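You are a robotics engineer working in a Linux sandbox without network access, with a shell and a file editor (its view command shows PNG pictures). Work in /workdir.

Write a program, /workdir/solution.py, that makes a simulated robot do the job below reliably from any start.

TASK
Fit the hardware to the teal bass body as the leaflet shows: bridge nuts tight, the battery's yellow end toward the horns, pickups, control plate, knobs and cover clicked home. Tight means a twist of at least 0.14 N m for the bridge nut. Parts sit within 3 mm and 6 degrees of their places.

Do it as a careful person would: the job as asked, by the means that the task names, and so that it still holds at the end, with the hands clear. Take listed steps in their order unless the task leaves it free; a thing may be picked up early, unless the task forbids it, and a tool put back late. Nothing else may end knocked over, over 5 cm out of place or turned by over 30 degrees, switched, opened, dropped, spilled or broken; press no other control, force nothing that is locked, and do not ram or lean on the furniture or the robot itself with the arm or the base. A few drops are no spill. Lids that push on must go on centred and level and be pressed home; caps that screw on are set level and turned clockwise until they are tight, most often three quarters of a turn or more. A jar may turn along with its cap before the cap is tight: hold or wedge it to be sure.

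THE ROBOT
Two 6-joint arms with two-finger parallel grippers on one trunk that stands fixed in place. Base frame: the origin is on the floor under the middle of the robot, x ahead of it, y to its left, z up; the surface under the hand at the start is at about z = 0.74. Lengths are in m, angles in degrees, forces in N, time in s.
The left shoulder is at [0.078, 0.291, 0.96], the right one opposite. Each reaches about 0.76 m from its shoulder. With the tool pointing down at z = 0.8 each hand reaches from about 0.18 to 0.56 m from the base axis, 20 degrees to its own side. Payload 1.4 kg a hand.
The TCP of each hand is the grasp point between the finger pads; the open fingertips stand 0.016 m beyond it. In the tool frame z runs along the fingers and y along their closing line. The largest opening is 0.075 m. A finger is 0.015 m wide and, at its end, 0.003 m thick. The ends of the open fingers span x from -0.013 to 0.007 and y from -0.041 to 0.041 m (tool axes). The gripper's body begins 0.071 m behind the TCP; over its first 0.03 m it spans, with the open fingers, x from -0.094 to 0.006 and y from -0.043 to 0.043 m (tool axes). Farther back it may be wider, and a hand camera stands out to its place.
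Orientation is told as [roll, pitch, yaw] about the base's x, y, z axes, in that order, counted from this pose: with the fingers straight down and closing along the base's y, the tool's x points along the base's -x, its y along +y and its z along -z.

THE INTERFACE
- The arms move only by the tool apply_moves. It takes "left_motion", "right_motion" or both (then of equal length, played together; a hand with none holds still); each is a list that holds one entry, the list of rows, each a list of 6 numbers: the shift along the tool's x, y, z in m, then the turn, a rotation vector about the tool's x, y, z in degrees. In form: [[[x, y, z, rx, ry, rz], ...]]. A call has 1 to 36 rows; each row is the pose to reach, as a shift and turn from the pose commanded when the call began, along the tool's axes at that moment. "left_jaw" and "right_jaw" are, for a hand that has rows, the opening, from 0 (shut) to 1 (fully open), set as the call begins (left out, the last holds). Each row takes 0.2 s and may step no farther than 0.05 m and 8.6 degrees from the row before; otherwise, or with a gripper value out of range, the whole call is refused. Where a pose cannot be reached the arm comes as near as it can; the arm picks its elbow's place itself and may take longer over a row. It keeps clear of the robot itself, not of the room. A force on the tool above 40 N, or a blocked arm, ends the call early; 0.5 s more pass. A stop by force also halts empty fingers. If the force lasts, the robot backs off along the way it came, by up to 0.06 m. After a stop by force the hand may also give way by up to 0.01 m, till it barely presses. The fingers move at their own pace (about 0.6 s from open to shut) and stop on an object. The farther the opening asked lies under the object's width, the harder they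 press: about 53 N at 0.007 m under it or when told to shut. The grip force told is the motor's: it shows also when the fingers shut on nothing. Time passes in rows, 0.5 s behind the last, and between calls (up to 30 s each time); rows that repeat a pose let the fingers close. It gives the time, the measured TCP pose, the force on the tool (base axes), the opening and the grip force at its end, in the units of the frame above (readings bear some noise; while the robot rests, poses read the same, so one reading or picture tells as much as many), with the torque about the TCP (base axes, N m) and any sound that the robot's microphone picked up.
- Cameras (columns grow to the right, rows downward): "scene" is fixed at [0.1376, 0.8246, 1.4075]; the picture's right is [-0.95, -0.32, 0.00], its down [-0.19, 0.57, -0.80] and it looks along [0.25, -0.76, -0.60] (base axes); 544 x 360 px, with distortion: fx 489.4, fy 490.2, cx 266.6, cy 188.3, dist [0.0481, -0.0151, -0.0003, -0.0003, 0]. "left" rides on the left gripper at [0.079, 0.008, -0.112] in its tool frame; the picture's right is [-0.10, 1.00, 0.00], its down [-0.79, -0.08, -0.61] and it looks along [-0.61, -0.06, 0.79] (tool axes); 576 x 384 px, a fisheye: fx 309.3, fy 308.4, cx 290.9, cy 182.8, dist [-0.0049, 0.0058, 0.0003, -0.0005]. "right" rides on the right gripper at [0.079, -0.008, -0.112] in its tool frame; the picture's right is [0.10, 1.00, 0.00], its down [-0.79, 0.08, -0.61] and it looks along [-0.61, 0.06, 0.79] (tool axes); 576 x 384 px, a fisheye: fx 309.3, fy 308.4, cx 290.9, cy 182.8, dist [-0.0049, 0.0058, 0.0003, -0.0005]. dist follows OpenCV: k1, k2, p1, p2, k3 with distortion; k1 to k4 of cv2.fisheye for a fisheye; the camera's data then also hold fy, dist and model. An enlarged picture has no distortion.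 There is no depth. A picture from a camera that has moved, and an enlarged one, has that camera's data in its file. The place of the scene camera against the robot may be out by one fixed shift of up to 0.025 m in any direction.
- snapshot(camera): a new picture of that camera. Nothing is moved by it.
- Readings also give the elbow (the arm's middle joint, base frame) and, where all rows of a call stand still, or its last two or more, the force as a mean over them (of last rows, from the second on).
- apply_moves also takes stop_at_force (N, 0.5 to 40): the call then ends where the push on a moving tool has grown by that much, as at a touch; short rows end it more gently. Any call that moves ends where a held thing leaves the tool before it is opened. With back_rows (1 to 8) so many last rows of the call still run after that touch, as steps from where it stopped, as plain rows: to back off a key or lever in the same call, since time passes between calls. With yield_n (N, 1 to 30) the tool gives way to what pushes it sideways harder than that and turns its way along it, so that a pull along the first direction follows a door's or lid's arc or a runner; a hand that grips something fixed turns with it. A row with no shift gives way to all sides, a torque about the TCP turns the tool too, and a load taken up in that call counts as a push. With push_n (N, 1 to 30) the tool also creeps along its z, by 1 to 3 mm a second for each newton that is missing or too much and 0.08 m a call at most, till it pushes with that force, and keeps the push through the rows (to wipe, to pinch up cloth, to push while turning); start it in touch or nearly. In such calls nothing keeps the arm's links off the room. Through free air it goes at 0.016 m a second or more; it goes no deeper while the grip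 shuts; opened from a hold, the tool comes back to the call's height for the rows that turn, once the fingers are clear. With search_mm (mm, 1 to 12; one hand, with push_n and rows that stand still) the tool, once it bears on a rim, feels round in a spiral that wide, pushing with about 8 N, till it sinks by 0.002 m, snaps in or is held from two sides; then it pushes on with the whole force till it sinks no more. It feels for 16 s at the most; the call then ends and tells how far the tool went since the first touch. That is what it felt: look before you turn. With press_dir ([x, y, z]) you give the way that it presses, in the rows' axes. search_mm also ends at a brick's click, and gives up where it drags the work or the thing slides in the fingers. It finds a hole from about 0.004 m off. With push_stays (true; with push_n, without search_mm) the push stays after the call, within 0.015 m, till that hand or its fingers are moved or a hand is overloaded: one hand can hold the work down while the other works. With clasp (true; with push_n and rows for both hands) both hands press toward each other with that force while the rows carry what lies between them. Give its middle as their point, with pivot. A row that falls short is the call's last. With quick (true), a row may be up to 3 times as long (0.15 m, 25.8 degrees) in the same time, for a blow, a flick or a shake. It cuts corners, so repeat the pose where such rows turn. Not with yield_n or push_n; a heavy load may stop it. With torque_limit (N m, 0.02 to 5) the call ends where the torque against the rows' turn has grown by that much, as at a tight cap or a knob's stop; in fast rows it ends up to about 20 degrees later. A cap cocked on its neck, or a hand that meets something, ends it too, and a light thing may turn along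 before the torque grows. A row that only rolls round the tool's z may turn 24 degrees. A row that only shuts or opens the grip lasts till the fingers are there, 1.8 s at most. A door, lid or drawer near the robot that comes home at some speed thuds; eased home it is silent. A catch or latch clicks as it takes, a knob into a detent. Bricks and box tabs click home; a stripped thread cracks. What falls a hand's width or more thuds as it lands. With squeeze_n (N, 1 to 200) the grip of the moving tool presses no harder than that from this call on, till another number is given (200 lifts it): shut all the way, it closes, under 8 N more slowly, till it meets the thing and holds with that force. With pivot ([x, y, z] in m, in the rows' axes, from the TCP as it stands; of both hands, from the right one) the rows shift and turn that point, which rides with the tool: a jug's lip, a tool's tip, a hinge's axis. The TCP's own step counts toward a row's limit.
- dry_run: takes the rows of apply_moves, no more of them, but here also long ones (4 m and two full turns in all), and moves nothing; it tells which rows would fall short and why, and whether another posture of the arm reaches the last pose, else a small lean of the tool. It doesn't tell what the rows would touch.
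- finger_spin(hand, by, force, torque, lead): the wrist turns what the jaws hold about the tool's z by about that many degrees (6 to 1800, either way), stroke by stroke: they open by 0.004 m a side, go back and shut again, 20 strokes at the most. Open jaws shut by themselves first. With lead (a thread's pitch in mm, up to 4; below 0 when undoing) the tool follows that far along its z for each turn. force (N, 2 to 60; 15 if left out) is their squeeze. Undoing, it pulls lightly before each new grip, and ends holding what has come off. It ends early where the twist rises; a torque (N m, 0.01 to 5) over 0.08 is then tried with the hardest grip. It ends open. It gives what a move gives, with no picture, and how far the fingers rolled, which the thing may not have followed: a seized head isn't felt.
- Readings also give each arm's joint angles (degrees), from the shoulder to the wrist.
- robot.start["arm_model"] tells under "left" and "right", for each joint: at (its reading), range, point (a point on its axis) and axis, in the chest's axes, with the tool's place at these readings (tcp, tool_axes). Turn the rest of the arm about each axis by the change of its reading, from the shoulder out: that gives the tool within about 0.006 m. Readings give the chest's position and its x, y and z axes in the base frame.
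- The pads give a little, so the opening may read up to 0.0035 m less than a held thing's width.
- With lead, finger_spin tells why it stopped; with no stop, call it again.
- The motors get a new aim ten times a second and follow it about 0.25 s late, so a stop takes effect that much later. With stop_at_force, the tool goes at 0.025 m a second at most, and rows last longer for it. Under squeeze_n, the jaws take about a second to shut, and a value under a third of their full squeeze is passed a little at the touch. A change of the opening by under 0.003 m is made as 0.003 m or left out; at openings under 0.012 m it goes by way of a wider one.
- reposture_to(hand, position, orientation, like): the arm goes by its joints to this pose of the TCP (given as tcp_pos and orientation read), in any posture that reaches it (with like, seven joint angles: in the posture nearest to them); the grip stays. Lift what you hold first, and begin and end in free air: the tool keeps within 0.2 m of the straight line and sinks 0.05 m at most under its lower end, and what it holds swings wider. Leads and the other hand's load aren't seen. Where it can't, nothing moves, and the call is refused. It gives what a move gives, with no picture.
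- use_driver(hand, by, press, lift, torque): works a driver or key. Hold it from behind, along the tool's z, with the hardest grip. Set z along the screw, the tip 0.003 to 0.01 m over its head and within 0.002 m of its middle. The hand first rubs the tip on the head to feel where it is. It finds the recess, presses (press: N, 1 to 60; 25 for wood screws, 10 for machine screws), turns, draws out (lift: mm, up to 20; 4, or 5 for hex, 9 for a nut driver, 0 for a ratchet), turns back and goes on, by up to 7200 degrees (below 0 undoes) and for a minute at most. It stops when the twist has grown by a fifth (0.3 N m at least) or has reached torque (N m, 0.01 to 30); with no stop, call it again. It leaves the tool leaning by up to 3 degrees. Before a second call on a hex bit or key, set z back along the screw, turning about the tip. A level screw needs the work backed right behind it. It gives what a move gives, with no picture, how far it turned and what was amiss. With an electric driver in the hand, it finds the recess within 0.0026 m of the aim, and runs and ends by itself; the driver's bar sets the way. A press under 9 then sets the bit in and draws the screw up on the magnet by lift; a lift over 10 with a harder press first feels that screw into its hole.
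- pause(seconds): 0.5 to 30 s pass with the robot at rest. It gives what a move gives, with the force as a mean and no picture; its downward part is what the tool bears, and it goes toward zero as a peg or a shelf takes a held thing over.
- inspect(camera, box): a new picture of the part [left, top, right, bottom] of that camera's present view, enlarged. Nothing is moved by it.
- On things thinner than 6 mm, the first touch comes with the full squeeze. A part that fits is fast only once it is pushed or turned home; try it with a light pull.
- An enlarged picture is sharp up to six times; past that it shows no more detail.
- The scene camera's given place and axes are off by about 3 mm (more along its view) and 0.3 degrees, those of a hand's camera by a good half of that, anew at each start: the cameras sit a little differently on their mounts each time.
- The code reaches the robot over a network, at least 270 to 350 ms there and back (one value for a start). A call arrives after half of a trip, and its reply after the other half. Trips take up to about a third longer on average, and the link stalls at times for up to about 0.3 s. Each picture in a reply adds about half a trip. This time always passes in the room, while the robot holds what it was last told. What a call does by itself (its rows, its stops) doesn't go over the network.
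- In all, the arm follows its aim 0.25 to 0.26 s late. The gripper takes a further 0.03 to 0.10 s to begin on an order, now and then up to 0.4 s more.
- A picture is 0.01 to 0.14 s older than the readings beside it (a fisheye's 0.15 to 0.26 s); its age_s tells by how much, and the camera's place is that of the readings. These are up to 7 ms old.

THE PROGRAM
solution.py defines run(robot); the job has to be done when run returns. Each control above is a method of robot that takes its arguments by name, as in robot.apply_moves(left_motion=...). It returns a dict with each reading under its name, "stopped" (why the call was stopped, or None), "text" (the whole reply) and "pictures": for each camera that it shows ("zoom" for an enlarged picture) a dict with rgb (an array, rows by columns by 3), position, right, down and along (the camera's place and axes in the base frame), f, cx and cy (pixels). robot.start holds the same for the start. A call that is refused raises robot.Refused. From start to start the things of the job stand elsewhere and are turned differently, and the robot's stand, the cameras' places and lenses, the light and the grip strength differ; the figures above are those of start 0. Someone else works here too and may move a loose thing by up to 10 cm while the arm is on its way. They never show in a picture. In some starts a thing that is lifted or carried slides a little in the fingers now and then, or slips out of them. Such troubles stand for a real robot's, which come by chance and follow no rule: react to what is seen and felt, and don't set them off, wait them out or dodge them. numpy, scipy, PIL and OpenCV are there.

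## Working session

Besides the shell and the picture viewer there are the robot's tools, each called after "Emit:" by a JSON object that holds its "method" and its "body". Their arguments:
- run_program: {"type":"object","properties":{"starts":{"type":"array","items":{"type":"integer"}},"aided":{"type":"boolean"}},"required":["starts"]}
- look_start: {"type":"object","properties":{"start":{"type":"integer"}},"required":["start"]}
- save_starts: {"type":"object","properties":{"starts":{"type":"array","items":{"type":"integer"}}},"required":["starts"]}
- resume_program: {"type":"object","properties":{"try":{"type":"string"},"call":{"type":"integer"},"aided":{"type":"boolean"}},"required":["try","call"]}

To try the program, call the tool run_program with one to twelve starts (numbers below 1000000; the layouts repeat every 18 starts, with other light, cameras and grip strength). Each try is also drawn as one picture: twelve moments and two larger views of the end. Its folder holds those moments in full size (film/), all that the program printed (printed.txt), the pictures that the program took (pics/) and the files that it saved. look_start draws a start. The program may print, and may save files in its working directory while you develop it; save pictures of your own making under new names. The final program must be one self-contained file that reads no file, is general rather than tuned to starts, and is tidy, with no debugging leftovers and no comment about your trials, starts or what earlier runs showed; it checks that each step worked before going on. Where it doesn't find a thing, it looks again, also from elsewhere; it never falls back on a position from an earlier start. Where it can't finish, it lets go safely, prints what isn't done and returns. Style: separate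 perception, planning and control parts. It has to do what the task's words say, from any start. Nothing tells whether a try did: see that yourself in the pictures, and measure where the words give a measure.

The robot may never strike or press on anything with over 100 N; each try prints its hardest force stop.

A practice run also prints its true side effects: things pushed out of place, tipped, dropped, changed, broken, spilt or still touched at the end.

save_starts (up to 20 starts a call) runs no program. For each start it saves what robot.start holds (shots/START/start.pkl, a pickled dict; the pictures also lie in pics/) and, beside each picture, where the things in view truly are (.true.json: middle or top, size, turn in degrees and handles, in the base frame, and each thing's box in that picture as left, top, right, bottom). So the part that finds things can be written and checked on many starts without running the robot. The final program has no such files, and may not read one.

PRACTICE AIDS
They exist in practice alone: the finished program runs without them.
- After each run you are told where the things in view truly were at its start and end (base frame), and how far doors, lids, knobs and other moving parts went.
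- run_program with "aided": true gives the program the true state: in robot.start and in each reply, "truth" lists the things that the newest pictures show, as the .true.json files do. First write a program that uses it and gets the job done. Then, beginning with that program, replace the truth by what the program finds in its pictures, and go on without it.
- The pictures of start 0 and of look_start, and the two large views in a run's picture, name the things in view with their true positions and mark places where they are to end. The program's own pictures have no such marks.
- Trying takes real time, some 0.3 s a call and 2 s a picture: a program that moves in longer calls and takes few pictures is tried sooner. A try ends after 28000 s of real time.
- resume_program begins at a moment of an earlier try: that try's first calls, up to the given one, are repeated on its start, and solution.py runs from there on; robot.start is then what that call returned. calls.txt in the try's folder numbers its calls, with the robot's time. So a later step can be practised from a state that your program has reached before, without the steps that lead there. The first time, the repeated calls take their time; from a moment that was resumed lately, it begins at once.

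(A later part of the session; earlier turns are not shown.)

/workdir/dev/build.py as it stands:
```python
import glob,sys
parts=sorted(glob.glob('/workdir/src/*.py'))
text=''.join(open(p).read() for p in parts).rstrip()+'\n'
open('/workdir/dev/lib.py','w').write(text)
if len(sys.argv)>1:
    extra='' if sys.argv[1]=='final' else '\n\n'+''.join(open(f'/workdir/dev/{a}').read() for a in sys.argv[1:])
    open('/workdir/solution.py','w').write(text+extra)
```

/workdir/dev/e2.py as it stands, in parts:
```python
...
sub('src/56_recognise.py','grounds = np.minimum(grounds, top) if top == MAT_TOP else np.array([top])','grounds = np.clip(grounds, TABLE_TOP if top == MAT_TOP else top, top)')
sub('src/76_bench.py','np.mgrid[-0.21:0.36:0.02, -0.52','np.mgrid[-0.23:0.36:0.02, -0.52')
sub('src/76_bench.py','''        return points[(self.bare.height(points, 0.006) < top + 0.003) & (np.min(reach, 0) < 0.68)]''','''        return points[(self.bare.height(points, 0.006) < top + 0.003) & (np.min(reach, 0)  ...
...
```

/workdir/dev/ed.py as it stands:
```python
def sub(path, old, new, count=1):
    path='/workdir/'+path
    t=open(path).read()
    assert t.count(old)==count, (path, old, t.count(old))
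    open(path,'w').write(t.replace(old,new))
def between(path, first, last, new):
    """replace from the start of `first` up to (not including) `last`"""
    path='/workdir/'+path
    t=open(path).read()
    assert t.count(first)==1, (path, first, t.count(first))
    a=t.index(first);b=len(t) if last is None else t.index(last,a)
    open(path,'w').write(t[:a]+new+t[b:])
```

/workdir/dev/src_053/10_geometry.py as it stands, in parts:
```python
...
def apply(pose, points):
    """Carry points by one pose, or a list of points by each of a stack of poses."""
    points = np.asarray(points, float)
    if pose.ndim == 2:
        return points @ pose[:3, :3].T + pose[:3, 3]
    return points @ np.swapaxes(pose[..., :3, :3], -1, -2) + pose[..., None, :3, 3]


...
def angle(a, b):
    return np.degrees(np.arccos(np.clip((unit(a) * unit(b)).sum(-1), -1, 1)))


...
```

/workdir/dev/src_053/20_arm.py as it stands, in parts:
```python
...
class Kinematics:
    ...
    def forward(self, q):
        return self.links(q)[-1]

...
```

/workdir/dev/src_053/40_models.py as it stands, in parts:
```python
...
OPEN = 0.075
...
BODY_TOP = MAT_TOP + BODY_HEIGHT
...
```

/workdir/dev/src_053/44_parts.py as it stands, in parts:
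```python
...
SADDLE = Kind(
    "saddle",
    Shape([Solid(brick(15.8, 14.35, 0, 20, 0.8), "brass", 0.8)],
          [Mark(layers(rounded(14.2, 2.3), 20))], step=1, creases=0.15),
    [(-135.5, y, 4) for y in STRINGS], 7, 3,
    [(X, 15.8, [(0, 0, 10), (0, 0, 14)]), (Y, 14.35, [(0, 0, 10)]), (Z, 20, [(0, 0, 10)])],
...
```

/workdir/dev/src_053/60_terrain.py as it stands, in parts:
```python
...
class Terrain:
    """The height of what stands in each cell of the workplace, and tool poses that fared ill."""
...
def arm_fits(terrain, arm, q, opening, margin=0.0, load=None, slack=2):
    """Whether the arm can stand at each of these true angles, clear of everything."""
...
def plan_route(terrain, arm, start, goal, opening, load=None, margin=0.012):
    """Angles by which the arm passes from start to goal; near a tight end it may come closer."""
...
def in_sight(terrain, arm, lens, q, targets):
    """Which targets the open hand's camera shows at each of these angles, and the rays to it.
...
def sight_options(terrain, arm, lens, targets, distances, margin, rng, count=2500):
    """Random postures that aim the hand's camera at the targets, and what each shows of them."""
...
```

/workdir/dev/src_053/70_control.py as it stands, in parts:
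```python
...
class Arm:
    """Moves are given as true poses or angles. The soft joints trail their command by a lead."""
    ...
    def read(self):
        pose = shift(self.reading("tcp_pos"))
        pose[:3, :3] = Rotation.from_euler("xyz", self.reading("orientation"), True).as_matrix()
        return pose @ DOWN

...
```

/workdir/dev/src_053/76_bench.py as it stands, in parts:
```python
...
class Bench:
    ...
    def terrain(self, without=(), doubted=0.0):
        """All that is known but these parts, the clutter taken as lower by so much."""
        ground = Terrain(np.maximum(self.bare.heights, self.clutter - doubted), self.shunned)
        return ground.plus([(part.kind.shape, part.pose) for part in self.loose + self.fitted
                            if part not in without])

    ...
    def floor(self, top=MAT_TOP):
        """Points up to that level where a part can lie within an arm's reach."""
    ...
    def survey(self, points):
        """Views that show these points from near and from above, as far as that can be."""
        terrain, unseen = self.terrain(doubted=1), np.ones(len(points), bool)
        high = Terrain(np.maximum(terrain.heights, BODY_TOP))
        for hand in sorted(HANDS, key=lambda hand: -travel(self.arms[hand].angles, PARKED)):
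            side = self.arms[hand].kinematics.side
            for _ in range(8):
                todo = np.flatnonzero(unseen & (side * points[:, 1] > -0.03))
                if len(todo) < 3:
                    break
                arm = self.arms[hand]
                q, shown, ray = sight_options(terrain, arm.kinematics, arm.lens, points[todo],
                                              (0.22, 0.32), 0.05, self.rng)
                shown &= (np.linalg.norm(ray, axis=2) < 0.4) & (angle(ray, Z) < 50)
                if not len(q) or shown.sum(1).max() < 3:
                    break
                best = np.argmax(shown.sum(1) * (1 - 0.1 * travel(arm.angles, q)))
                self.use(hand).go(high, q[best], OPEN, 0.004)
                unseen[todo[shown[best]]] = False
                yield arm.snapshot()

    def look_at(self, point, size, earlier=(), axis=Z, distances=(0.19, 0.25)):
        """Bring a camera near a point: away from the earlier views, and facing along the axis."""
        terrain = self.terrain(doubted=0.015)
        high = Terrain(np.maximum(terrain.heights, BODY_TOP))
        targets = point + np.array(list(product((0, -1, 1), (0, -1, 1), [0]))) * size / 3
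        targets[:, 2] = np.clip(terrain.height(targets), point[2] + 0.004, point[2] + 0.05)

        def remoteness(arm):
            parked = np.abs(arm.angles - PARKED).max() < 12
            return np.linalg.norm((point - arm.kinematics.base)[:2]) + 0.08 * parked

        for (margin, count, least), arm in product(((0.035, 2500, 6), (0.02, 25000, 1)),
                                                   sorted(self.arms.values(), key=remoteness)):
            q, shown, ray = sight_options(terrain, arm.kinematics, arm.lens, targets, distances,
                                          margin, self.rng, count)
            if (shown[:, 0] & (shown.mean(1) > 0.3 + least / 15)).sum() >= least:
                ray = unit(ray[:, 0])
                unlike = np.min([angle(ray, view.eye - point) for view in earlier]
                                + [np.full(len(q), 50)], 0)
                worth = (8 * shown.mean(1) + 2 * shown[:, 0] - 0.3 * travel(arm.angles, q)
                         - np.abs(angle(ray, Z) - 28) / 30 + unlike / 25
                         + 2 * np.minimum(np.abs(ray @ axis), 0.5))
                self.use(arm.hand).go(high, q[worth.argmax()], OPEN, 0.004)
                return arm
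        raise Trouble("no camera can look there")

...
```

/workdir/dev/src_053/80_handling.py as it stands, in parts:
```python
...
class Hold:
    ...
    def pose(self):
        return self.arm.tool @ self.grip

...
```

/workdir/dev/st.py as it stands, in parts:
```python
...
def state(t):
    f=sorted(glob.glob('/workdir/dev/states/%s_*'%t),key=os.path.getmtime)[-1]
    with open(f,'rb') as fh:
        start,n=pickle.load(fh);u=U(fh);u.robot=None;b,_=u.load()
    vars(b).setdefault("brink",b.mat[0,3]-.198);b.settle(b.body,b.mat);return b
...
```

```bash
cd /workdir && cat src/00_head.py src/60_terrain.py
```

```text
"""Fit the hardware to the teal bass body, in the order of the leaflet.

The file has these parts: geometry, models (arm, hand, body, hardware), perception, planning,
control and the job itself. Lengths are in m and angles in degrees unless a name says otherwise;
the drawings of the models are in mm.
"""
from contextlib import suppress
from copy import copy
from dataclasses import dataclass, field, replace
from functools import cache, cached_property
from itertools import product

import cv2
import numpy as np
from scipy.interpolate import CubicSpline
from scipy.optimize import least_squares
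from scipy.spatial import ConvexHull, cKDTree
from scipy.spatial.transform import Rotation

MM = 0.001
HANDS = ("left", "right")


class Trouble(Exception):
    """A step did not work out; the message says what was seen or felt."""


class Missing(Trouble):
    """A part was sought all over and not found."""


# ======================================================================================
# Planning: room for the arm
# ======================================================================================

def from_platform(points):
    """How far each point is from the robot's platform."""
    box = PLATFORM.solids[0].corners
    return np.linalg.norm(points - np.clip(points, box.min(0), box.max(0)), axis=-1)


def near_overhang(points, radius):
    """Which points are within that radius of the platform's front, which overhangs the table."""
    near = np.abs(points[..., 0] - PLATFORM_FRONT + 0.01) < 0.01 + radius
    near[near] = from_platform(points[near]) < radius
    return near


class Terrain:
    """The height of what stands in each cell of the workplace, and tool poses that fared ill."""

    GRID = Grid(0.002)

    def __init__(self, heights, shunned=()):
        self.heights, self.shunned, self.cache = heights, shunned, {}

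    @classmethod
    def flat(cls, height):
        return cls(np.full(cls.GRID.shape, height, np.float32))

    @classmethod
    def around(cls, mat, body, brink):
        """The table, the mat, the leaflet, the robot's platform and the bare body."""
        ground = cls.flat(TABLE_TOP).plus([(MAT, mat), (LEAFLET, mat), (SURROUNDINGS, mat),
                                           (PLATFORM_CORE, np.eye(4))])
        off_table = cls.GRID.points(0)[..., 0] < brink - 0.004
        ground.heights[off_table & (ground.heights < MAT_TOP)] = 0.6
        along = unit(np.gradient(BODY_OUTLINE, axis=0))
        outline = BODY_OUTLINE + BODY_FILLET * along[:, ::-1] * [1, -1]
        for points, top in [(outline, BODY_TOP), *product(HOLLOWS, [HOLLOW_FLOOR])]:
            cls.GRID.fill(ground.heights, apply(body, layers(points, 0) * MM), top)
        return ground.plus([(BODY, body)])

    def plus(self, placed):
        """This terrain with some shapes standing in it."""
        heights, grid = self.heights.copy(), self.GRID
        for shape, pose in placed:
            for solid in shape.solids:
                corners, pad = apply(pose, solid.corners), solid.radius + grid.cell
                (x0, y0), (x1, y1) = (grid.index(p) for p in (corners.min(0) - pad,
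                                                              corners.max(0) + pad))
                places = grid.place(np.stack(np.mgrid[x0:x1 + 1, y0:y1 + 1], -1))
                planes = solid.planes @ inverse(pose)
                rise = np.where(np.abs(planes[:, 2]) < 1e-6, 1e-6, planes[:, 2])
                spare = 0.4 * grid.cell * np.linalg.norm(planes[:, :2], axis=1)
                levels = (spare - planes[:, 3] - places @ planes[:, :2].T) / rise
                top = np.where(rise > 0, levels, np.inf).min(-1)
                inside = top >= np.where(rise < 0, levels, -np.inf).max(-1)
                patch = heights[x0:x1 + 1, y0:y1 + 1]
                patch[inside] = np.maximum(patch, top)[inside]
        return Terrain(heights, self.shunned)

    def height(self, points, radius=0.0):
        """The greatest height within that radius of each point."""
        cells = round(radius / self.GRID.cell)
        if cells not in self.cache:
            pool = 1 if cells < 5 else 2 if cells < 12 else 4
            heights = cv2.dilate(self.heights, np.ones((pool, pool), np.uint8), anchor=(0, 0))
            disc = cv2.getStructuringElement(cv2.MORPH_ELLIPSE, (2 * (cells // pool) + 1,) * 2)
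            self.cache[cells] = (Grid(pool * self.GRID.cell),
                                 cv2.dilate(heights[::pool, ::pool], disc))
        grid, heights = self.cache[cells]
        return heights[grid.index(points)]

    def clears(self, points, radius, rise=None):
        """Whether all points of each set keep that far from the terrain, sideways and upward."""
        above = points[..., 2] - self.height(points, radius) > (radius if rise is None else rise)
        return (above & ~near_overhang(points, radius)).all(-1)

    def hides(self, eyes, points, margin=0.0):
        """Whether the terrain stands in the way from an eye to a point; tall things count wider."""
        share = np.linspace(0.17, 0.95, 26)[:, None] ** 2
        way = points[..., None, :] + (eyes - points)[..., None, :] * share
        wide = self.height(way, 0.006)
        heights = np.where(wide > BODY_TOP + 0.05, wide, self.height(way))
        return ((way[..., 2] < heights + margin - 0.002) | near_overhang(way, 0.005)).any(-1)

    def level_room(self, height):
        """For each cell, how far the ground around it stays level at that height."""
        even = (np.abs(self.heights - height) < 0.001).astype(np.uint8)
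        return cv2.distanceTransform(even, cv2.DIST_L2, 5) * self.GRID.cell


def dotted(corners, spacing):
    """Points along a line through these corners (mm)."""
    return MM * np.vstack([np.linspace(a, b, 2 + int(np.linalg.norm(np.subtract(b, a)) / spacing))
                           for a, b in zip(corners, corners[1:])])


FINGER_END = np.vstack([dotted([(7, top, -10), (7, tip, 16), (-7, tip, 16), (-25, top, -10)], 4)
                        for tip, top in ((0, 0), (2.4, 6.8))]
                       + [dotted([(0, 3, 12), (-9, 6.8, -10)], 5)])
FINGER_ROOT = np.vstack([dotted([(7, y2, -60), (7, y1, -27), (7, y0, -12), (-27, y0, -12),
                                 (-41, y1, -27), (-70, y2, -41), (-95, y2, -44)], 9)
                         for y0, y1, y2 in ((0, 1, 3), (7, 13.5, 24))])
HAND_BLOCK = np.vstack([dotted([(7, 45, z), (7, -45, z), (-95, -45, z), (-95, 45, z), (7, 45, z)],
                               14) for z in (-60, -82)])
CAMERA_STALK = dotted([(85, 0, -121), (0, 0, -125)], 20)
HAND_MOTOR = dotted([(-44, 0, -105), (-44, 0, -180)], 25)
FINGER_GUARD = dotted([(7, 2, 14), (7, 5, -10), (6, 25, -55), (6, 25, -70), (-92, 25, -70),
                       (-92, 25, -55), (-25, 5, -10), (-7, 2, 14)], 6)
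CAMERA_GUARD = apply(shift(0.085, 0, -0.125) @ turn(Y, -37.6),
                     np.array(list(product((-1, 0, 1), repeat=3))) * (15, 9, 11) * MM)


def finger_points(tools, points, opening):
    half = np.asarray(opening, float).reshape(-1, 1, 1) / 2 * tools[:, None, :3, 1]
    return np.concatenate([apply(tools, points) + half,
                           apply(tools, points * [1, -1, 1]) - half], 1)


def hand_fits(terrain, tools, opening, margin=0.0):
    """Whether the hand is clear at each of these poses; the fingertips may come very near."""
    opening = np.broadcast_to(opening, len(tools))
    fits = np.ones(len(tools), bool)
    for points, on_finger, radius, rise in (
            (CAMERA_STALK, False, 0.02, 0.02), (HAND_MOTOR, False, 0.038, 0.035),
            (FINGER_END, True, 0.002, 0.0012), (FINGER_ROOT, True, 0.006, 0.004),
            (HAND_BLOCK, False, 0.008, 0.006)):
        placed = (finger_points(tools[fits], points, opening[fits]) if on_finger
                  else apply(tools[fits], points))
        fits[fits] = terrain.clears(placed, radius + margin, rise + margin)
    return fits


def allowed(arm, q, opening, margin=0.0):
    """Whether the robot, which goes by its readings, lets the hand so near to its own body."""
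    tools = arm.ideal.forward(arm.reading(q))
    hand = np.concatenate([finger_points(tools, FINGER_GUARD, np.maximum(opening, 0.034)),
                           apply(tools, CAMERA_GUARD + 0.008 * arm.side * Y)], 1)
    aside, above = np.linalg.norm((hand - arm.base)[..., :2], axis=2), hand[..., 2] - 1.0
    from_column = np.hypot((aside - 0.068).clip(0), above.clip(0))
    return np.minimum(from_platform(hand), from_column).min(1) > 0.005 + margin


def arm_fits(terrain, arm, q, opening, margin=0.0, load=None, slack=2):
    """Whether the arm can stand at each of these true angles, clear of everything."""
    fits = arm.slack(q) > slack
    elbow, wrist, palm, tools = arm.links(q[fits])
    share = np.linspace(0, 1, 6)[:, None]
    fore = wrist[:, None, :3, 3] * (1 - share) + elbow[:, None, :3, 3] * share
    motor = apply(palm, np.array([(-0.065, 0, 0), (-0.03, 0, 0), (0, 0, -0.035)]))
    free = terrain.clears(np.concatenate([fore, motor], 1), 0.038 + margin)
    upper = elbow[:, None, :3, 3] * share + arm.base * (1 - share)
    outliers = apply(tools, np.array([CAMERA_STALK[0], (0, 0, 0), (-0.09, 0, -0.06)]))
    free &= np.linalg.norm(upper[:, :, None] - outliers[:, None], axis=-1).min((1, 2)) > 0.08
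    if load is not None:
        free &= terrain.clears(apply(tools, load), 0.004 + margin, margin)
    opening = np.broadcast_to(opening, len(q))
    free[free] = hand_fits(terrain, tools[free], opening[fits][free], margin)
    fits[fits] = free
    fits[fits] = allowed(arm, q[fits], opening[fits], min(margin / 3, 0.004))
    return fits


def can_press(arm, tools, points, force=27):
    """Whether the robot would let its arm aim far enough beyond each pose to press that hard."""
    q = arm.pressing(tools, points, force)
    return (arm.slack(q) > 2) & allowed(arm, q, 0.04, 0.002)


def between(first, last, step=2.0):
    return np.linspace(first, last, 2 + int(np.abs(last - first).max() / step))


def plan_route(terrain, arm, start, goal, opening, load=None, margin=0.012):
    """Angles by which the arm passes from start to goal; near a tight end it may come closer."""
    def fits(q, margin):
        return arm_fits(terrain, arm, q, opening, margin, load, -9).all()

    ends = np.array([start, goal])
    rooms = [next((room for room in (margin, margin / 2) if fits(end[None], room)), 0)
             for end in ends]

    def free(first, last):
        q = between(first, last, 1.2)
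        away = np.abs(q - ends[:, None]).max(2)
        nearest, away = away.argmin(0), away.min(0)
        return fits(q[away > 8], margin) and all(
            fits(q[(nearest == k) & (away <= 8) & (away > (0 if room else 2))], 0.6 * room)
            for k, room in enumerate(rooms))

    if free(start, goal):
        return [start, goal]
    rng = np.random.default_rng(0)
    stops = []
    for end, q in zip(arm.forward(ends), ends):
        inward = unit((arm.base - end[:3, 3]) * [1, 1, 0])
        moves = np.array([up * Z + back * inward for up in (0.03, 0.06, 0.1, 0.15)
                          for back in (0, 0.05, -0.05)])
        moves = np.vstack([moves, -np.outer((0.04, 0.08), end[:3, 2])])
        raised = arm.solve(shift(moves) @ end)
        stops.append([q] + [r for r in raised[arm_fits(terrain, arm, raised, opening, margin, load)]
                            if free(q, r)])
    ways = [[start, a, b, goal] for a in stops[0] for b in stops[1]]
    for spread in (0, 15, 30):
        if spread:
            ways = [[start, a, (a + b) / 2 + rng.normal([0, -10, 0, 0, 0, 0], spread), b, goal]
                    for a, b in ([some[rng.integers(len(some))] for some in stops]
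                                 for _ in range(120))]
        for way in sorted(ways, key=lambda way: np.linalg.norm(np.diff(way, axis=0), axis=1).sum()):
            if all(free(a, b) for a, b in zip(way[1:-2], way[2:-1])):
                return way
    return None


def travel(first, last):
    return np.abs((last - first) * [1, 1, 1, 0.7, 0.7, 0.4]).max(-1) / 100


def in_sight(terrain, arm, lens, q, targets):
    """Which targets the open hand's camera shows at each of these angles, and the rays to it.

    The lens is a view of that camera, placed in the tool's frame.
    """
    tools = arm.forward(q)
    pixels = lens.project(apply(inverse(tools), targets))
    shown = ((pixels > 12) & (pixels < lens.size - 12)).all(-1)
    column, row = np.clip(pixels, 0, lens.size - 1).astype(int).transpose(2, 0, 1)
    eyes = apply(tools, lens.eye[None])
    return shown & lens.clear()[row, column] & ~terrain.hides(eyes, targets[None]), eyes - targets


def sight_options(terrain, arm, lens, targets, distances, margin, rng, count=2500):
    """Random postures that aim the hand's camera at the targets, and what each shows of them."""
    aims = targets[rng.integers(len(targets), size=(3, count))].mean(0)
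    lean = turn(Z, rng.uniform(0, 360, count)) @ turn(X, 50 * np.sqrt(rng.random(count)))
    aside = turn(Y, rng.normal(0, 8, count)) @ turn(X, rng.uniform(-20, -6, count))
    cameras = (shift(aims) @ lean @ shift(0, 0, rng.uniform(*distances, count)) @ DOWN
               @ turn(Z, rng.uniform(0, 360, count)) @ aside)
    q = arm.solve(cameras @ inverse(lens.pose))
    q = q[(arm.slack(q) > 6) & arm_fits(terrain, arm, q, OPEN, margin)][:400]
    return q, *in_sight(terrain, arm, lens, q, targets)


def vantage(terrain, arm, lens, q, targets, rng):
    """If the targets are hidden at these angles, the nearest ones at which they show."""
    if terrain.hides(apply(arm.forward(q), lens.eye), targets).mean() < 0.2:
        return None
    tries = q + rng.normal(size=(8000, 6)) * rng.uniform(2, 20, (8000, 1))
    tries = tries[(arm.slack(tries) > 4) & arm_fits(terrain, arm, tries, OPEN, 0.012)]
    shown, rays = in_sight(terrain, arm, lens, tries, targets)
    costs = (np.linalg.norm(tries - q, axis=1) + 150 * (1 - shown.mean(1))
             + 200 * np.linalg.norm(rays[:, 0], axis=1))
    return tries[costs.argmin()] if len(tries) else None
```

```bash
cd /workdir && sed -n 1,354p src/64_grasps.py
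```

```text
# ======================================================================================
# Planning: grasps, and the way of a part to its seat
# ======================================================================================

PAD = MM * np.array([(x, 0, z) for z in np.arange(14, -11, -1.3)
                     for x in np.arange(6.5, -6.9 - 0.715 * (15 - z), -1.3)])
HOVER, WIDE, NARROW, RELEASE = 0.035, 0.011, 0.006, 0.005
OUT_OF_BOUNDS = 20


@dataclass
class Grasps:
    """Poses of the tool in a part's frame, the widths that they hold and how poorly."""
    tool: np.ndarray
    width: np.ndarray
    cost: np.ndarray


@cache
def grasps_of(kind):
    rows = []
    for line, width, points in kind.grips:
        asides = (0, -4, 4) if kind.size < 0.04 else (0,)
        for side, point, bite, aside in product((1, -1), points, (0.5, 3.5, 7, 12), asides):
            start = np.roll(line, 1)
            tools = (frame(np.cross(side * line, start), side * line, start, np.array(point) * MM)
                     @ turn(Y, np.arange(0, 360, 7.5)) @ shift(aside * MM, 0, bite * MM - TIP))
            touch = kind.shape.depth(finger_points(tools, PAD, (width - 1.4) * MM)) > 0
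            touch = touch.reshape(len(tools), 2, -1)
            count = touch.sum(2)
            middle = touch @ PAD / np.maximum(count, 1)[..., None]
            spread = np.sqrt((touch * ((PAD - middle[:, :, None]) ** 2).sum(-1)).sum(2)
                             / np.maximum(count, 1)).min(1)
            weight = apply(inverse(tools), kind.middle[None])[:, 0]
            lever = np.linalg.norm((weight - middle.mean(1))[:, ::2], axis=1)
            hand = np.concatenate([apply(tools, HAND_BLOCK)] + [
                finger_points(tools, np.vstack([FINGER_END, FINGER_ROOT]), (width + more) * MM)
                for more in (1, 9)], 1)
            clear = kind.shape.depth(hand).max(1) < -0.3 * MM
            depth = TIP - np.where(touch, PAD[:, 2], TIP).min(2).max(1)
            cost = ((2.5 * MM + 0.08 * lever) / np.maximum(spread, 1e-5)
                    + 4 * MM / np.maximum(depth, 1e-5))
            for k in np.flatnonzero(clear & (count.min(1) >= 8) & (cost < 3.5)):
                rows.append((tools[k], width * MM, cost[k]))
    return Grasps(*(np.array(column) for column in zip(*rows)))


def upward(tools):
    """The direction along which the fingers can come and go without sweeping sideways.

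    It is the steepest one, but for a slant that leads out from under the platform's edge.
    """
    slant = np.clip(0.7 - np.abs(tools[..., 0, 3:] - PLATFORM_FRONT) / 0.05, 0, 0.4)
    line, way = tools[..., :3, 1], Z + slant * X
    return unit(way - line * (line * way).sum(-1, keepdims=True))


def hovering(tools, height=HOVER):
    return shift(upward(tools) * height) @ tools


def lean_costs(tools):
    lean = angle(tools[..., :3, 2], -Z)
    return (lean / 55) ** 2 + np.maximum(lean - 60, 0) / 8


def stance_costs(terrain, arm, tools, opening):
    """How awkward it is to come down to each pose; infinite if it can't be done.

    Without an arm, only the hand is judged.
    """
    shape, opening = tools.shape[:-2], np.broadcast_to(opening, tools.shape[:-2]).ravel()
    tools = tools.reshape(-1, 4, 4)
    costs = lean_costs(tools) + 3 * np.abs(tools[:, 2, 1])
    fits = (np.abs(tools[:, 2, 1]) < 0.55) & (tools[:, 2, 2] < 0.1)
    for height, margin in ((0, 0), (HOVER, 0.004)):
        poses, keep = hovering(tools[fits], height), np.flatnonzero(fits)
        if arm is None:
            fits[keep] = hand_fits(terrain, poses, opening[keep], margin)
        else:
            q = arm.solve(poses)
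            costs[keep] += 2 / np.maximum(arm.slack(q), 1)
            fits[keep] = arm_fits(terrain, arm, q, opening[keep], margin) & (arm.slack(q) > 3)
    costs[fits] += 0.8 * ~hand_fits(terrain, tools[fits], opening[fits], 0.002)
    likeness = sum((np.linalg.norm((tools - pose)[:, :3, 3], axis=1) < 0.03)
                   * np.exp(-2 * ((tools - pose)[:, :3, :3] ** 2).sum((1, 2)))
                   for pose in terrain.shunned)
    return np.where(fits, costs + 3 * np.minimum(likeness, 3), np.inf).reshape(shape)


def approach(terrain, arm, tool, opening, load=None, least=HOVER):
    """The angles at the lowest pose over this one to which the hand can safely travel."""
    q = arm.solve(np.array([hovering(tool, least + more) for more in np.arange(0, 0.05, 0.008)]))
    fits = [arm_fits(terrain, arm, q, opening, margin, load) for margin in (0.008, 0.004)]
    return q[np.argmax(np.sum(fits, 0))]


def cheapest(costs, tools):
    """The least cost along the first axis, and the tool's pose that goes with it."""
    best, index = costs.argmin(0), np.arange(costs.shape[1])
    return costs[best, index], tools[best, index]


def best_stances(terrain, arm, kind, pose, spare):
    """For each grasp of a part in this pose or a twin of it, the least cost and the tool's pose."""
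    grasps = grasps_of(kind)
    tools = pose @ kind.twins[:, None] @ grasps.tool
    return cheapest(stance_costs(terrain, arm, tools, grasps.width + spare), tools)


class Rest:
    """A part lying on one of its faces on open ground at the origin, and each grasp's costs there.

    It can be set down somewhat tipped about the closing line, as long as it falls onto that face.
    """

    def __init__(self, kind, up):
        grasps, hull = grasps_of(kind), kind.shape.hull - kind.middle
        self.pose = lay_down(kind, swing(up, Z), np.zeros(3))
        ground = Terrain.flat(0)
        self.take_cost, self.take = best_stances(ground, None, kind, self.pose, WIDE)

        def heights(attitudes):
            return -(attitudes[..., 2, :3] @ hull.T).min(-1)

        tips = np.arange(1, 46.0)
        rising = np.diff(heights(turn(np.array([X, -X, Y, -Y])[:, None], tips) @ self.pose)) > 0
        self.unsteadiness = 0.0 if kind.round else 12 / (1 + np.cumprod(rising, 1).sum(1).min())
        tools = self.pose @ kind.twins[:, None] @ grasps.tool
        poses = self.pose @ kind.twins[(10 * np.abs(tools[..., 2, 1]) + tools[..., 2, 2]).argmin(0)]
        lines, costs, tools = (poses @ grasps.tool)[:, :3, 1], [], []
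        for tip in (0, -4, 4, -8, 8, -15, 15):
            far, farther = (heights(turn(lines, share * tip) @ poses) for share in (2, 2.2))
            tipped = spin(turn(lines, tip) @ poses)
            tools.append(shift(0, 0, heights(tipped)) @ tipped @ shift(-kind.middle) @ grasps.tool)
            cost = stance_costs(ground, None, tools[-1], grasps.width + WIDE) + abs(tip) / 10
            costs.append(np.where(farther >= far, cost + self.unsteadiness, np.inf))
        self.put_cost, self.put = cheapest(np.array(costs), np.array(tools))


@cache
def rests_of(kind):
    return [Rest(kind, up) for up in kind.faces]


def resting_places(terrain, kind, pose, count=4):
    """Frames in which the part, posed so, lies well supported and clear of everything.

    For each heading there are some on either side of the mat and some on the body, spread out,
    with much room about them and in easy reach.
    """
    skin = apply(pose, np.vstack([kind.shape.hull, kind.shape.skin]))
    feet = skin[skin[:, 2] < 0.001] * 1.1 + 0.003 * unit(skin[skin[:, 2] < 0.001])
    places = []
    for height, sides in ((MAT_TOP, (1, -1)), (BODY_TOP, (0,))):
        room = terrain.level_room(height)[::6, ::6]
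        spots, room = Terrain.GRID.points(height)[::6, ::6][room > 0.016], room[room > 0.016]
        worth = np.minimum(room, 0.06) - 0.15 * np.hypot(spots[:, 0] - 0.38, 0.4 * spots[:, 1])
        for tries in shift(spots) @ turns(24)[:, None]:
            fits = (terrain.height(apply(tries, skin[::3]), 0.01) < height + 0.001).all(1)
            fits[fits] = (terrain.height(apply(tries[fits], feet)) > height - 0.001).all(1)
            for side in sides:
                left = fits & (side * spots[:, 1] >= 0)
                for _ in range(count):
                    if left.any():
                        best = np.flatnonzero(left)[worth[left].argmax()]
                        left &= np.linalg.norm(spots - spots[best], axis=1) > 0.06
                        places.append(tries[best])
    return np.array(places).reshape(-1, 4, 4)


@dataclass
class Carry:
    """Take a part with the tool at one pose and bring it to another, where it then lies so.

    The risk is that of the taking. A rough carry only pinches the part, whatever its faces.
    """
    cost: float
    risk: float
    hand: str
    grasp: np.ndarray
    width: float
    opening: float
    pick: np.ndarray
    place: np.ndarray
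    rest: np.ndarray = None
    rough: bool = False


def flattened(kind, pose):
    """The rotation that would put a part onto the face that it is nearest to lying on."""
    ups = (pose @ kind.twins)[:, :3, :3] @ np.transpose(kind.faces)
    return swing(max(np.swapaxes(ups, 1, 2).reshape(-1, 3), key=lambda up: up[2]), Z)


def pick_stances(terrain, arm, part):
    """For each grasp of a part as it lies: the least cost, the tool's pose and the opening."""
    grasps = grasps_of(part.kind)
    openings = np.minimum(grasps.width + [[WIDE], [NARROW]], OPEN)
    costs, tools = map(np.array, zip(*(
        best_stances(terrain, arm, part.kind, part.pose, opening - grasps.width)
        for opening in openings)))
    costs = costs + grasps.cost + [[0], [1]]
    return *cheapest(costs, tools), cheapest(costs, openings)[1]


def seat_stances(terrain, arm, kind, seat):
    """For each grasp, the cost of putting the part into its seat, and the tool's pose when home."""
    raised = shift(0, 0, kind.let_go * MM)
    costs, tools = best_stances(terrain, arm, kind, raised @ seat, RELEASE)
    tools, fits = inverse(raised) @ tools, np.isfinite(costs)
    costs[fits] += 0.4 * ~hand_fits(terrain, tools[fits], grasps_of(kind).width[fits] + RELEASE)
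    if kind.clicks:
        points = np.tile(apply(seat, kind.middle), (fits.sum(), 1))
        costs[fits] += 0.4 * ~can_press(arm, tools[fits], points)
    slant = angle(apply(tools, CAMERA_STALK[:1])[:, 0] - seat[:3, 3], Z)
    costs += (np.maximum(slant - 42, 0) / 12) ** 2 + (grasps_of(kind).width > 0.055)
    return 1.5 * costs, tools


def plan_carry(terrain, arms, part, seat, extra=3.0, choice=24):
    """The first carry on the part's best way to its seat; each further one costs so much extra.

    Where no grasp serves both ends, the part is set down in between, to be taken anew.
    """
    kind, grasps, hands = part.kind, grasps_of(part.kind), list(arms)
    seat_cost, seat_tool = map(np.array, zip(*(seat_stances(terrain, arms[hand], kind, seat)
                                               for hand in hands)))
    pick_cost, pick_tool, opening = map(np.array, zip(*(
        pick_stances(terrain, arms[hand], part) for hand in hands)))

    def carry(cost, h, g, place, rest=None):
        return Carry(cost, pick_cost[h, g], hands[h], grasps.tool[g], grasps.width[g],
                     opening[h, g], pick_tool[h, g], place, rest)

    def shortlist(costs):
        order = np.argsort(costs, axis=1)[:, :choice]
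        return [(h, row[np.isfinite(costs[h, row])]) for h, row in enumerate(order)]

    if not np.isfinite(pick_cost.min() + seat_cost.min()):
        return None
    h, g = np.unravel_index((pick_cost + seat_cost).argmin(), pick_cost.shape)
    best = carry((pick_cost + seat_cost)[h, g], h, g, seat_tool[h, g])
    if best.cost <= pick_cost.min() + seat_cost.min() + extra + 1:
        return best

    rests, onward = rests_of(kind), seat_cost
    for _ in range(3):
        for rest in rests:
            remaining = (rest.take_cost + grasps.cost + onward).min() + extra
            onward = np.minimum(onward, rest.put_cost + remaining + 2)
    for rest in rests:
        places = resting_places(terrain, kind, rest.pose)
        second = np.full(len(places), np.inf)
        for h, gs in shortlist(rest.take_cost + grasps.cost + onward):
            costs = stance_costs(terrain, arms[hands[h]], places[:, None] @ rest.take[gs],
                                 grasps.width[gs] + WIDE) + grasps.cost[gs] + onward[h, gs]
            second = np.minimum(second, costs.min(1, initial=np.inf) + extra)
        unmoved = (np.linalg.norm((places[:, :3, 3] - part.centre)[:, :2], axis=1) / 0.08
                   + kind.turn_between(places @ rest.pose, part.pose) / 60)
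        second += 3 * np.exp(-unmoved ** 2)
        places, second = places[np.isfinite(second)], second[np.isfinite(second)]
        for h, gs in shortlist(pick_cost + rest.put_cost):
            tools = places[:, None] @ rest.put[gs]
            costs = (stance_costs(terrain, arms[hands[h]], tools, grasps.width[gs] + WIDE)
                     + pick_cost[h, gs] + rest.put_cost[gs] - lean_costs(rest.put[gs])
                     + second[:, None])
            if costs.size and costs.min() < best.cost:
                n, k = np.unravel_index(costs.argmin(), costs.shape)
                best = carry(costs[n, k], h, gs[k], tools[n, k], places[n] @ rest.pose)
    return best if np.isfinite(best.cost) else None


def pinch_contacts(part, tools):
    """For pads that close on a part from each pose: the middle, the width and how poor the hold."""
    points = np.vstack([part.kind.shape.point, part.kind.shape.skin])
    local = (inverse(tools) @ part.pose).astype(np.float32)
    x, y, z = np.moveaxis(apply(local, points[::1 + len(points) // 500].astype(np.float32)), -1, 0)
    inside = np.minimum(np.minimum(0.015 - z, 0.007 - x), 0.81 * (x + 0.0176 - 0.715 * z))
    sides = [[np.where(inside > rim, side * y, -1).max(1) for side in (1, -1)]
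             for rim in (0, -0.0025, 0.0025)]
    width, loose, tight = np.sum(sides, 1)
    touches = [(inside > 0) & (side * y > far[:, None] - 0.0012)
               for side, far in zip((1, -1), sides[0])]
    one, other = (np.stack([(touch * x).sum(1), (touch * z).sum(1)], -1)
                  / np.maximum(touch.sum(1), 1)[:, None] for touch in touches)
    skew = np.linalg.norm(one - other, axis=1) / np.maximum(width, MM)
    weight = apply(local, part.kind.middle[None])[:, 0, ::2]
    cost = ((loose - tight) / 0.003 + (skew / 0.35) ** 2
            + np.linalg.norm((one + other) / 2 - weight, axis=1) / 0.008)
    return (sides[0][0] - sides[0][1]) / 2, width + MM, np.where(width > 0.008, cost, np.inf)


def lenient_costs(terrain, arm, tools, openings):
    """Stance costs that grow with how far a pose would have to go up and ahead to be feasible."""
    costs = np.full(len(tools), np.inf)
    for leeway in (0, 1.5, 3, 6, 12):
        left = np.isinf(costs)
        costs[left] = OUT_OF_BOUNDS * leeway + stance_costs(
            terrain, arm, shift(leeway * MM * (X + Z)) @ tools[left], openings[left])
    return costs


def pinches(terrain, hand, arm, part, rng):
    """Rough carries as far as the taking goes, found by trying at random; the best come first.

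    A try is a yaw, roll and pitch, a shift aside and inward, and the room at each finger (mm).
    """
    low, high = np.array([(-999, -35, -60, -8, -8, 3, 3), (999, 35, 60, 14, 12, 10, 10)])
    tries = rng.uniform(low, high, (40000, 7))
    tries[:, 1:3] *= rng.random((len(tries), 2)) ** 0.7
    around = terrain.plus([(part.kind.shape, part.pose)])
    for scatter in (1.0, 0.8, 0.6, 0.4, 0.0):
        yaw, roll, pitch, aside, bite = tries.T[:5]
        tools = (shift(part.centre) @ turn(Z, yaw) @ turn(X, roll) @ turn(Y, pitch) @ DOWN
                 @ shift(aside * MM, 0, bite * MM - TIP))
        keep = arm.slack(arm.solve(tools)) > 3
        tries, tools, room = tries[keep], tools[keep], tries[keep, 5:] * MM
        if not keep.any():
            return []
        middle, width, risks = map(np.concatenate, zip(*(
            pinch_contacts(part, batch) for batch in np.array_split(tools, 10))))
        tools, openings = tools @ shift(0, middle, 0), width + room.sum(1)
        picks = tools @ shift(0, (room[:, 0] - room[:, 1]) / 2, 0)
        risks = np.where((risks < 5) & (openings < OPEN), risks + 1 + 0.002 * (1 / room).sum(1),
                         np.inf)
        keep = np.isfinite(risks)
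        risks[keep] += lenient_costs(around, arm, picks[keep], openings[keep])
        best = [k for k in np.argsort(risks)[:40] if np.isfinite(risks[k])]
        if not best:
            return []
        tries = np.repeat(tries[best], 4000 // len(best), 0)
        tries = np.clip(tries + scatter * rng.normal(0, (8, 4, 5, 2, 1.5, 1.5, 1.5), tries.shape),
                        low, high)
    return [Carry(risks[k], risks[k], hand, inverse(part.pose) @ tools[k], width[k], openings[k],
                  picks[k], None, rough=True) for k in best[:10] if risks[k] < OUT_OF_BOUNDS]


def plan_pinch(terrain, arms, part, rng):
    """A rough carry that sets a part which lies awkwardly down in the open, as it lay."""
    kind = part.kind
    options = [carry for hand, arm in arms.items()
               for carry in pinches(terrain, hand, arm, part, rng)]
    lying = lay_down(kind, flattened(kind, part.pose) @ spin(part.pose), np.zeros(3))
    places = resting_places(terrain, kind, lying)
    foot = shift(*-part.centre[:2], -part.hull[:, 2].min()) @ part.pose
    for carry, drop in product(sorted(options, key=lambda carry: carry.risk), (0.001, 0.005, 0.01)):
        tools = places @ shift(0, 0, drop) @ foot @ carry.grasp
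        costs = stance_costs(terrain, arms[carry.hand], tools, min(carry.width + WIDE, OPEN))
        if np.isfinite(costs).any():
            return replace(carry, place=tools[costs.argmin()], rest=places[costs.argmin()] @ lying)
    return None
```

```bash
cd /workdir && grep -n -B3 "TROUBLE \[709" runs/053_start140/log.txt | cut -c1-120; sed -n 695,712p runs/053_start140/calls.txt | cut -c1-200; grep -c . runs/053_start140/calls.txt; ls runs/053_start140 | grep -E "^o_.*trouble"
```

```text
143-  measure [704|2220] 0.4 col 0.88 [([0.37, 0.066, 0.806], 0)]
144-CHECKPOINT saddle call 705 t 1735.8
145-== saddle 3
146:  TROUBLE [709|2235] no clear way for the left arm
695 1719.1 s apply_moves
696 1721.2 s apply_moves
697 1723.0 s apply_moves
698 1723.4 s inspect
699 1726.6 s apply_moves
700 1728.1 s apply_moves
701 1729.7 s apply_moves
702 1731.6 s apply_moves
703 1733.3 s apply_moves
704 1733.7 s inspect
705 1735.8 s pause
706 1740.7 s apply_moves
707 1741.0 s inspect
708 1741.6 s snapshot
709 1743.9 s apply_moves
710 1750.7 s apply_moves
711 1752.2 s apply_moves
712 1755.6 s apply_moves
1165
o_039_trouble.png
o_093_trouble.png
o_096_trouble.png
o_097_trouble.png
```

```bash
cd /workdir/dev && python3 build.py >/dev/null; cat > nc1.py <<'E'
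from st import *
b=state('1735.8');part=[p for p in b.loose if p.kind is SADDLE][0];print(part.centre)
arm=b.arms['left'];log=[]
class Stop(Exception): pass
def fake_go(self,terrain,goal,opening=None,margin=.012):
    start=getattr(self,'at',self.angles)
    res=[plan_route(terrain,self.kinematics,start,goal,OPEN,None,m) is not None for m in(margin,margin/3)]
    t=self.kinematics.forward(goal)
    print(self.hand,'goal',goal.round(0),'tcp',(t[:3,3]*1e3).round(),'route',res,'goal fits high',arm_fits(terrain,self.kinematics,goal[None],OPEN,0.0,None,-9),arm_fits(terrain,self.kinematics,goal[None],OPEN,0.004,None,-9))
    if any(res): self.at=goal
Arm.go=fake_go
class V: pass
for rep in range(4):
    vs=[]
    if hasattr(arm,'at'): del arm.at
    for k in range(3):
        a=b.look_at(part.centre,SADDLE.size,vs,part.pose[:3,2]);v=V();v.eye=apply(a.kinematics.forward(getattr(a,'at',a.angles)),a.lens.eye);vs.append(v)
    print()
E
OMP_NUM_THREADS=1 python3 nc1.py
```

```text
[0.18 0.15 0.75]
left goal [  2.  30. 126.  61.  57.  77.] tcp [232. 172. 846.] route [True, True] goal fits high [False] [False]
left goal [48. 36. 94. 77. 96. 49.] tcp [217.  96. 861.] route [True, True] goal fits high [ True] [ True]
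left goal [ 17.  26. 119.  57.  67. -51.] tcp [245. 212. 822.] route [True, True] goal fits high [False] [False]

left goal [  8.  49. 101.  79.  70.  35.] tcp [245. 200. 834.] route [False, False] goal fits high [False] [False]
left goal [ -1.  32. 123.  61.  50.  -4.] tcp [223. 203. 851.] route [True, True] goal fits high [False] [False]
left goal [ 26.  31. 108.  66.  72.  11.] tcp [232. 152. 853.] route [True, True] goal fits high [ True] [ True]

left goal [  7.  43. 112.  76.  61.  59.] tcp [228. 171. 848.] route [False, False] goal fits high [False] [False]
left goal [ 32.  20. 121.  57.  78. -54.] tcp [234. 193. 833.] route [True, True] goal fits high [ True] [ True]
left goal [  3.  30. 121.  70.  68. 109.] tcp [246. 196. 837.] route [True, True] goal fits high [ True] [ True]

left goal [  9.  37. 115.  72.  65.  70.] tcp [226. 170. 847.] route [True, True] goal fits high [False] [False]
left goal [ 20.  20. 124.  49.  68. -49.] tcp [253. 201. 820.] route [True, True] goal fits high [False] [False]
left goal [ 41.   9. 126.  48.  92.  91.] tcp [228. 106. 850.] route [True, True] goal fits high [ True] [ True]
```

```bash
cd /workdir/dev && cat > /tmp/e.py <<'E'
from ed import *
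sub('src/76_bench.py','''                         + 2 * np.minimum(np.abs(ray @ axis), 0.5))
''','''                         + 2 * np.minimum(np.abs(ray @ axis), 0.5)
                         + 2 * arm_fits(high, arm.kinematics, q, OPEN, 0.004))
''')
sub('src/76_bench.py','''                shown &= (np.linalg.norm(ray, axis=2) < 0.4) & (angle(ray, Z) < 50)
''','''                shown &= ((np.linalg.norm(ray, axis=2) < 0.4) & (angle(ray, Z) < 50)
                          & arm_fits(high, arm.kinematics, q, OPEN, 0.004)[:, None])
''')
E
PYTHONPATH=. python3 /tmp/e.py; python3 build.py >/dev/null; sed -i "s/^        a=b.look_at(\(.*\));v=V();\(.*\)$/        a=b.look_at(\1);v=V();\2;print('      ray',(unit(v.eye-part.centre)).round(2),'dist %.2f'%np.linalg.norm(v.eye-part.centre))/" nc1.py; OMP_NUM_THREADS=1 python3 nc1.py | cut -c1-130; cat > nc2.py <<'E'
from st import *
# does the survey lose coverage by the extra test?
import re
for run in ['053_start140','052_start133','052_start134','053_start141','052_start137']:
    t=re.search(r'CHECKPOINT set_up call \d+ t (\S+)',open(f'/workdir/runs/{run}/log.txt').read())[1];b=state(t)
    pts=b.floor();T=b.terrain(doubted=1);high=Terrain(np.maximum(T.heights,BODY_TOP));out=[]
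    for hand,arm in b.arms.items():
        todo=pts[arm.kinematics.side*pts[:,1]>-.03];a=np.zeros(len(todo),bool);c=a.copy();n=m=0
        for k in range(6):
            sub=todo[~c] if (~c).sum()>2 else todo
            q,_,_=sight_options(T,arm.kinematics,arm.lens,sub,(.22,.32),.05,b.rng)
            if not len(q): continue
            shown,ray=in_sight(T,arm.kinematics,arm.lens,q,todo);shown&=(np.linalg.norm(ray,axis=2)<.4)&(angle(ray,Z)<50)
            ok=arm_fits(high,arm.kinematics,q,OPEN,.004);a|=shown.any(0);c|=shown[ok].any(0);n+=len(q);m+=ok.sum()
        out.append((len(todo),int(a.sum()),int(c.sum()),n,int(m)))
    print(run,out)
E
OMP_NUM_THREADS=1 python3 nc2.py
```

```text
[0.18 0.15 0.75]
left goal [  9.  31. 119.  75.  66.  86.] tcp [217. 170. 862.] route [True, True] goal fits high [ True] [ True]
      ray [ 0.47 -0.08  0.88] dist 0.25
left goal [ 12.  29. 116.  67.  56. -54.] tcp [229. 201. 842.] route [True, True] goal fits high [ True] [ True]
      ray [0.28 0.7  0.66] dist 0.25
left goal [ 41.  28. 109.  68.  81. -44.] tcp [226. 164. 849.] route [True, True] goal fits high [ True] [ True]
      ray [0.38 0.31 0.87] dist 0.25

left goal [ -7.  26. 129.  76.  66.  88.] tcp [195. 216. 871.] route [True, True] goal fits high [ True] [ True]
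      ray [0.46 0.19 0.87] dist 0.25
left goal [  6.  22. 128.  51.  58. -12.] tcp [216. 207. 834.] route [True, True] goal fits high [ True] [ True]
      ray [0.01 0.6  0.8 ] dist 0.24
left goal [ 26.  31. 108.  66.  72.  11.] tcp [232. 152. 853.] route [True, True] goal fits high [ True] [ True]
      ray [0.15 0.16 0.97] dist 0.24

left goal [  7.  11. 137.  44.  72. 102.] tcp [254. 190. 829.] route [True, True] goal fits high [ True] [ True]
      ray [ 0.45 -0.03  0.89] dist 0.23
left goal [ 20.  18. 121.  62.  60. -70.] tcp [233. 191. 851.] route [True, True] goal fits high [ True] [ True]
      ray [0.39 0.64 0.66] dist 0.25
left goal [ 17.  27. 119.  59.  76.   6.] tcp [223. 206. 833.] route [True, True] goal fits high [ True] [ True]
      ray [0.1  0.38 0.92] dist 0.24

left goal [ 41.  31. 106.  65.  83. -43.] tcp [248. 151. 840.] route [True, True] goal fits high [ True] [ True]
      ray [0.44 0.26 0.86] dist 0.25
left goal [ 39.  13. 122.  49.  85.  90.] tcp [231.  87. 852.] route [True, True] goal fits high [ True] [ True]
      ray [ 0.03 -0.47  0.88] dist 0.25
left goal [ 15.  37. 109.  78.  67.  93.] tcp [238. 146. 853.] route [True, True] goal fits high [ True] [ True]
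      ray [ 0.55 -0.23  0.81] dist 0.25

053_start140 [(525, 525, 525, 2123, 2121), (564, 564, 564, 2224, 2223)]
052_start133 [(512, 512, 512, 2072, 2072), (556, 556, 556, 2299, 2298)]
052_start134 [(468, 468, 468, 2202, 2200), (535, 535, 535, 1993, 1992)]
053_start141 [(511, 511, 511, 2019, 2019), (543, 543, 543, 2400, 2399)]
052_start137 [(400, 400, 400, 2234, 2233), (454, 454, 454, 2335, 2332)]
```

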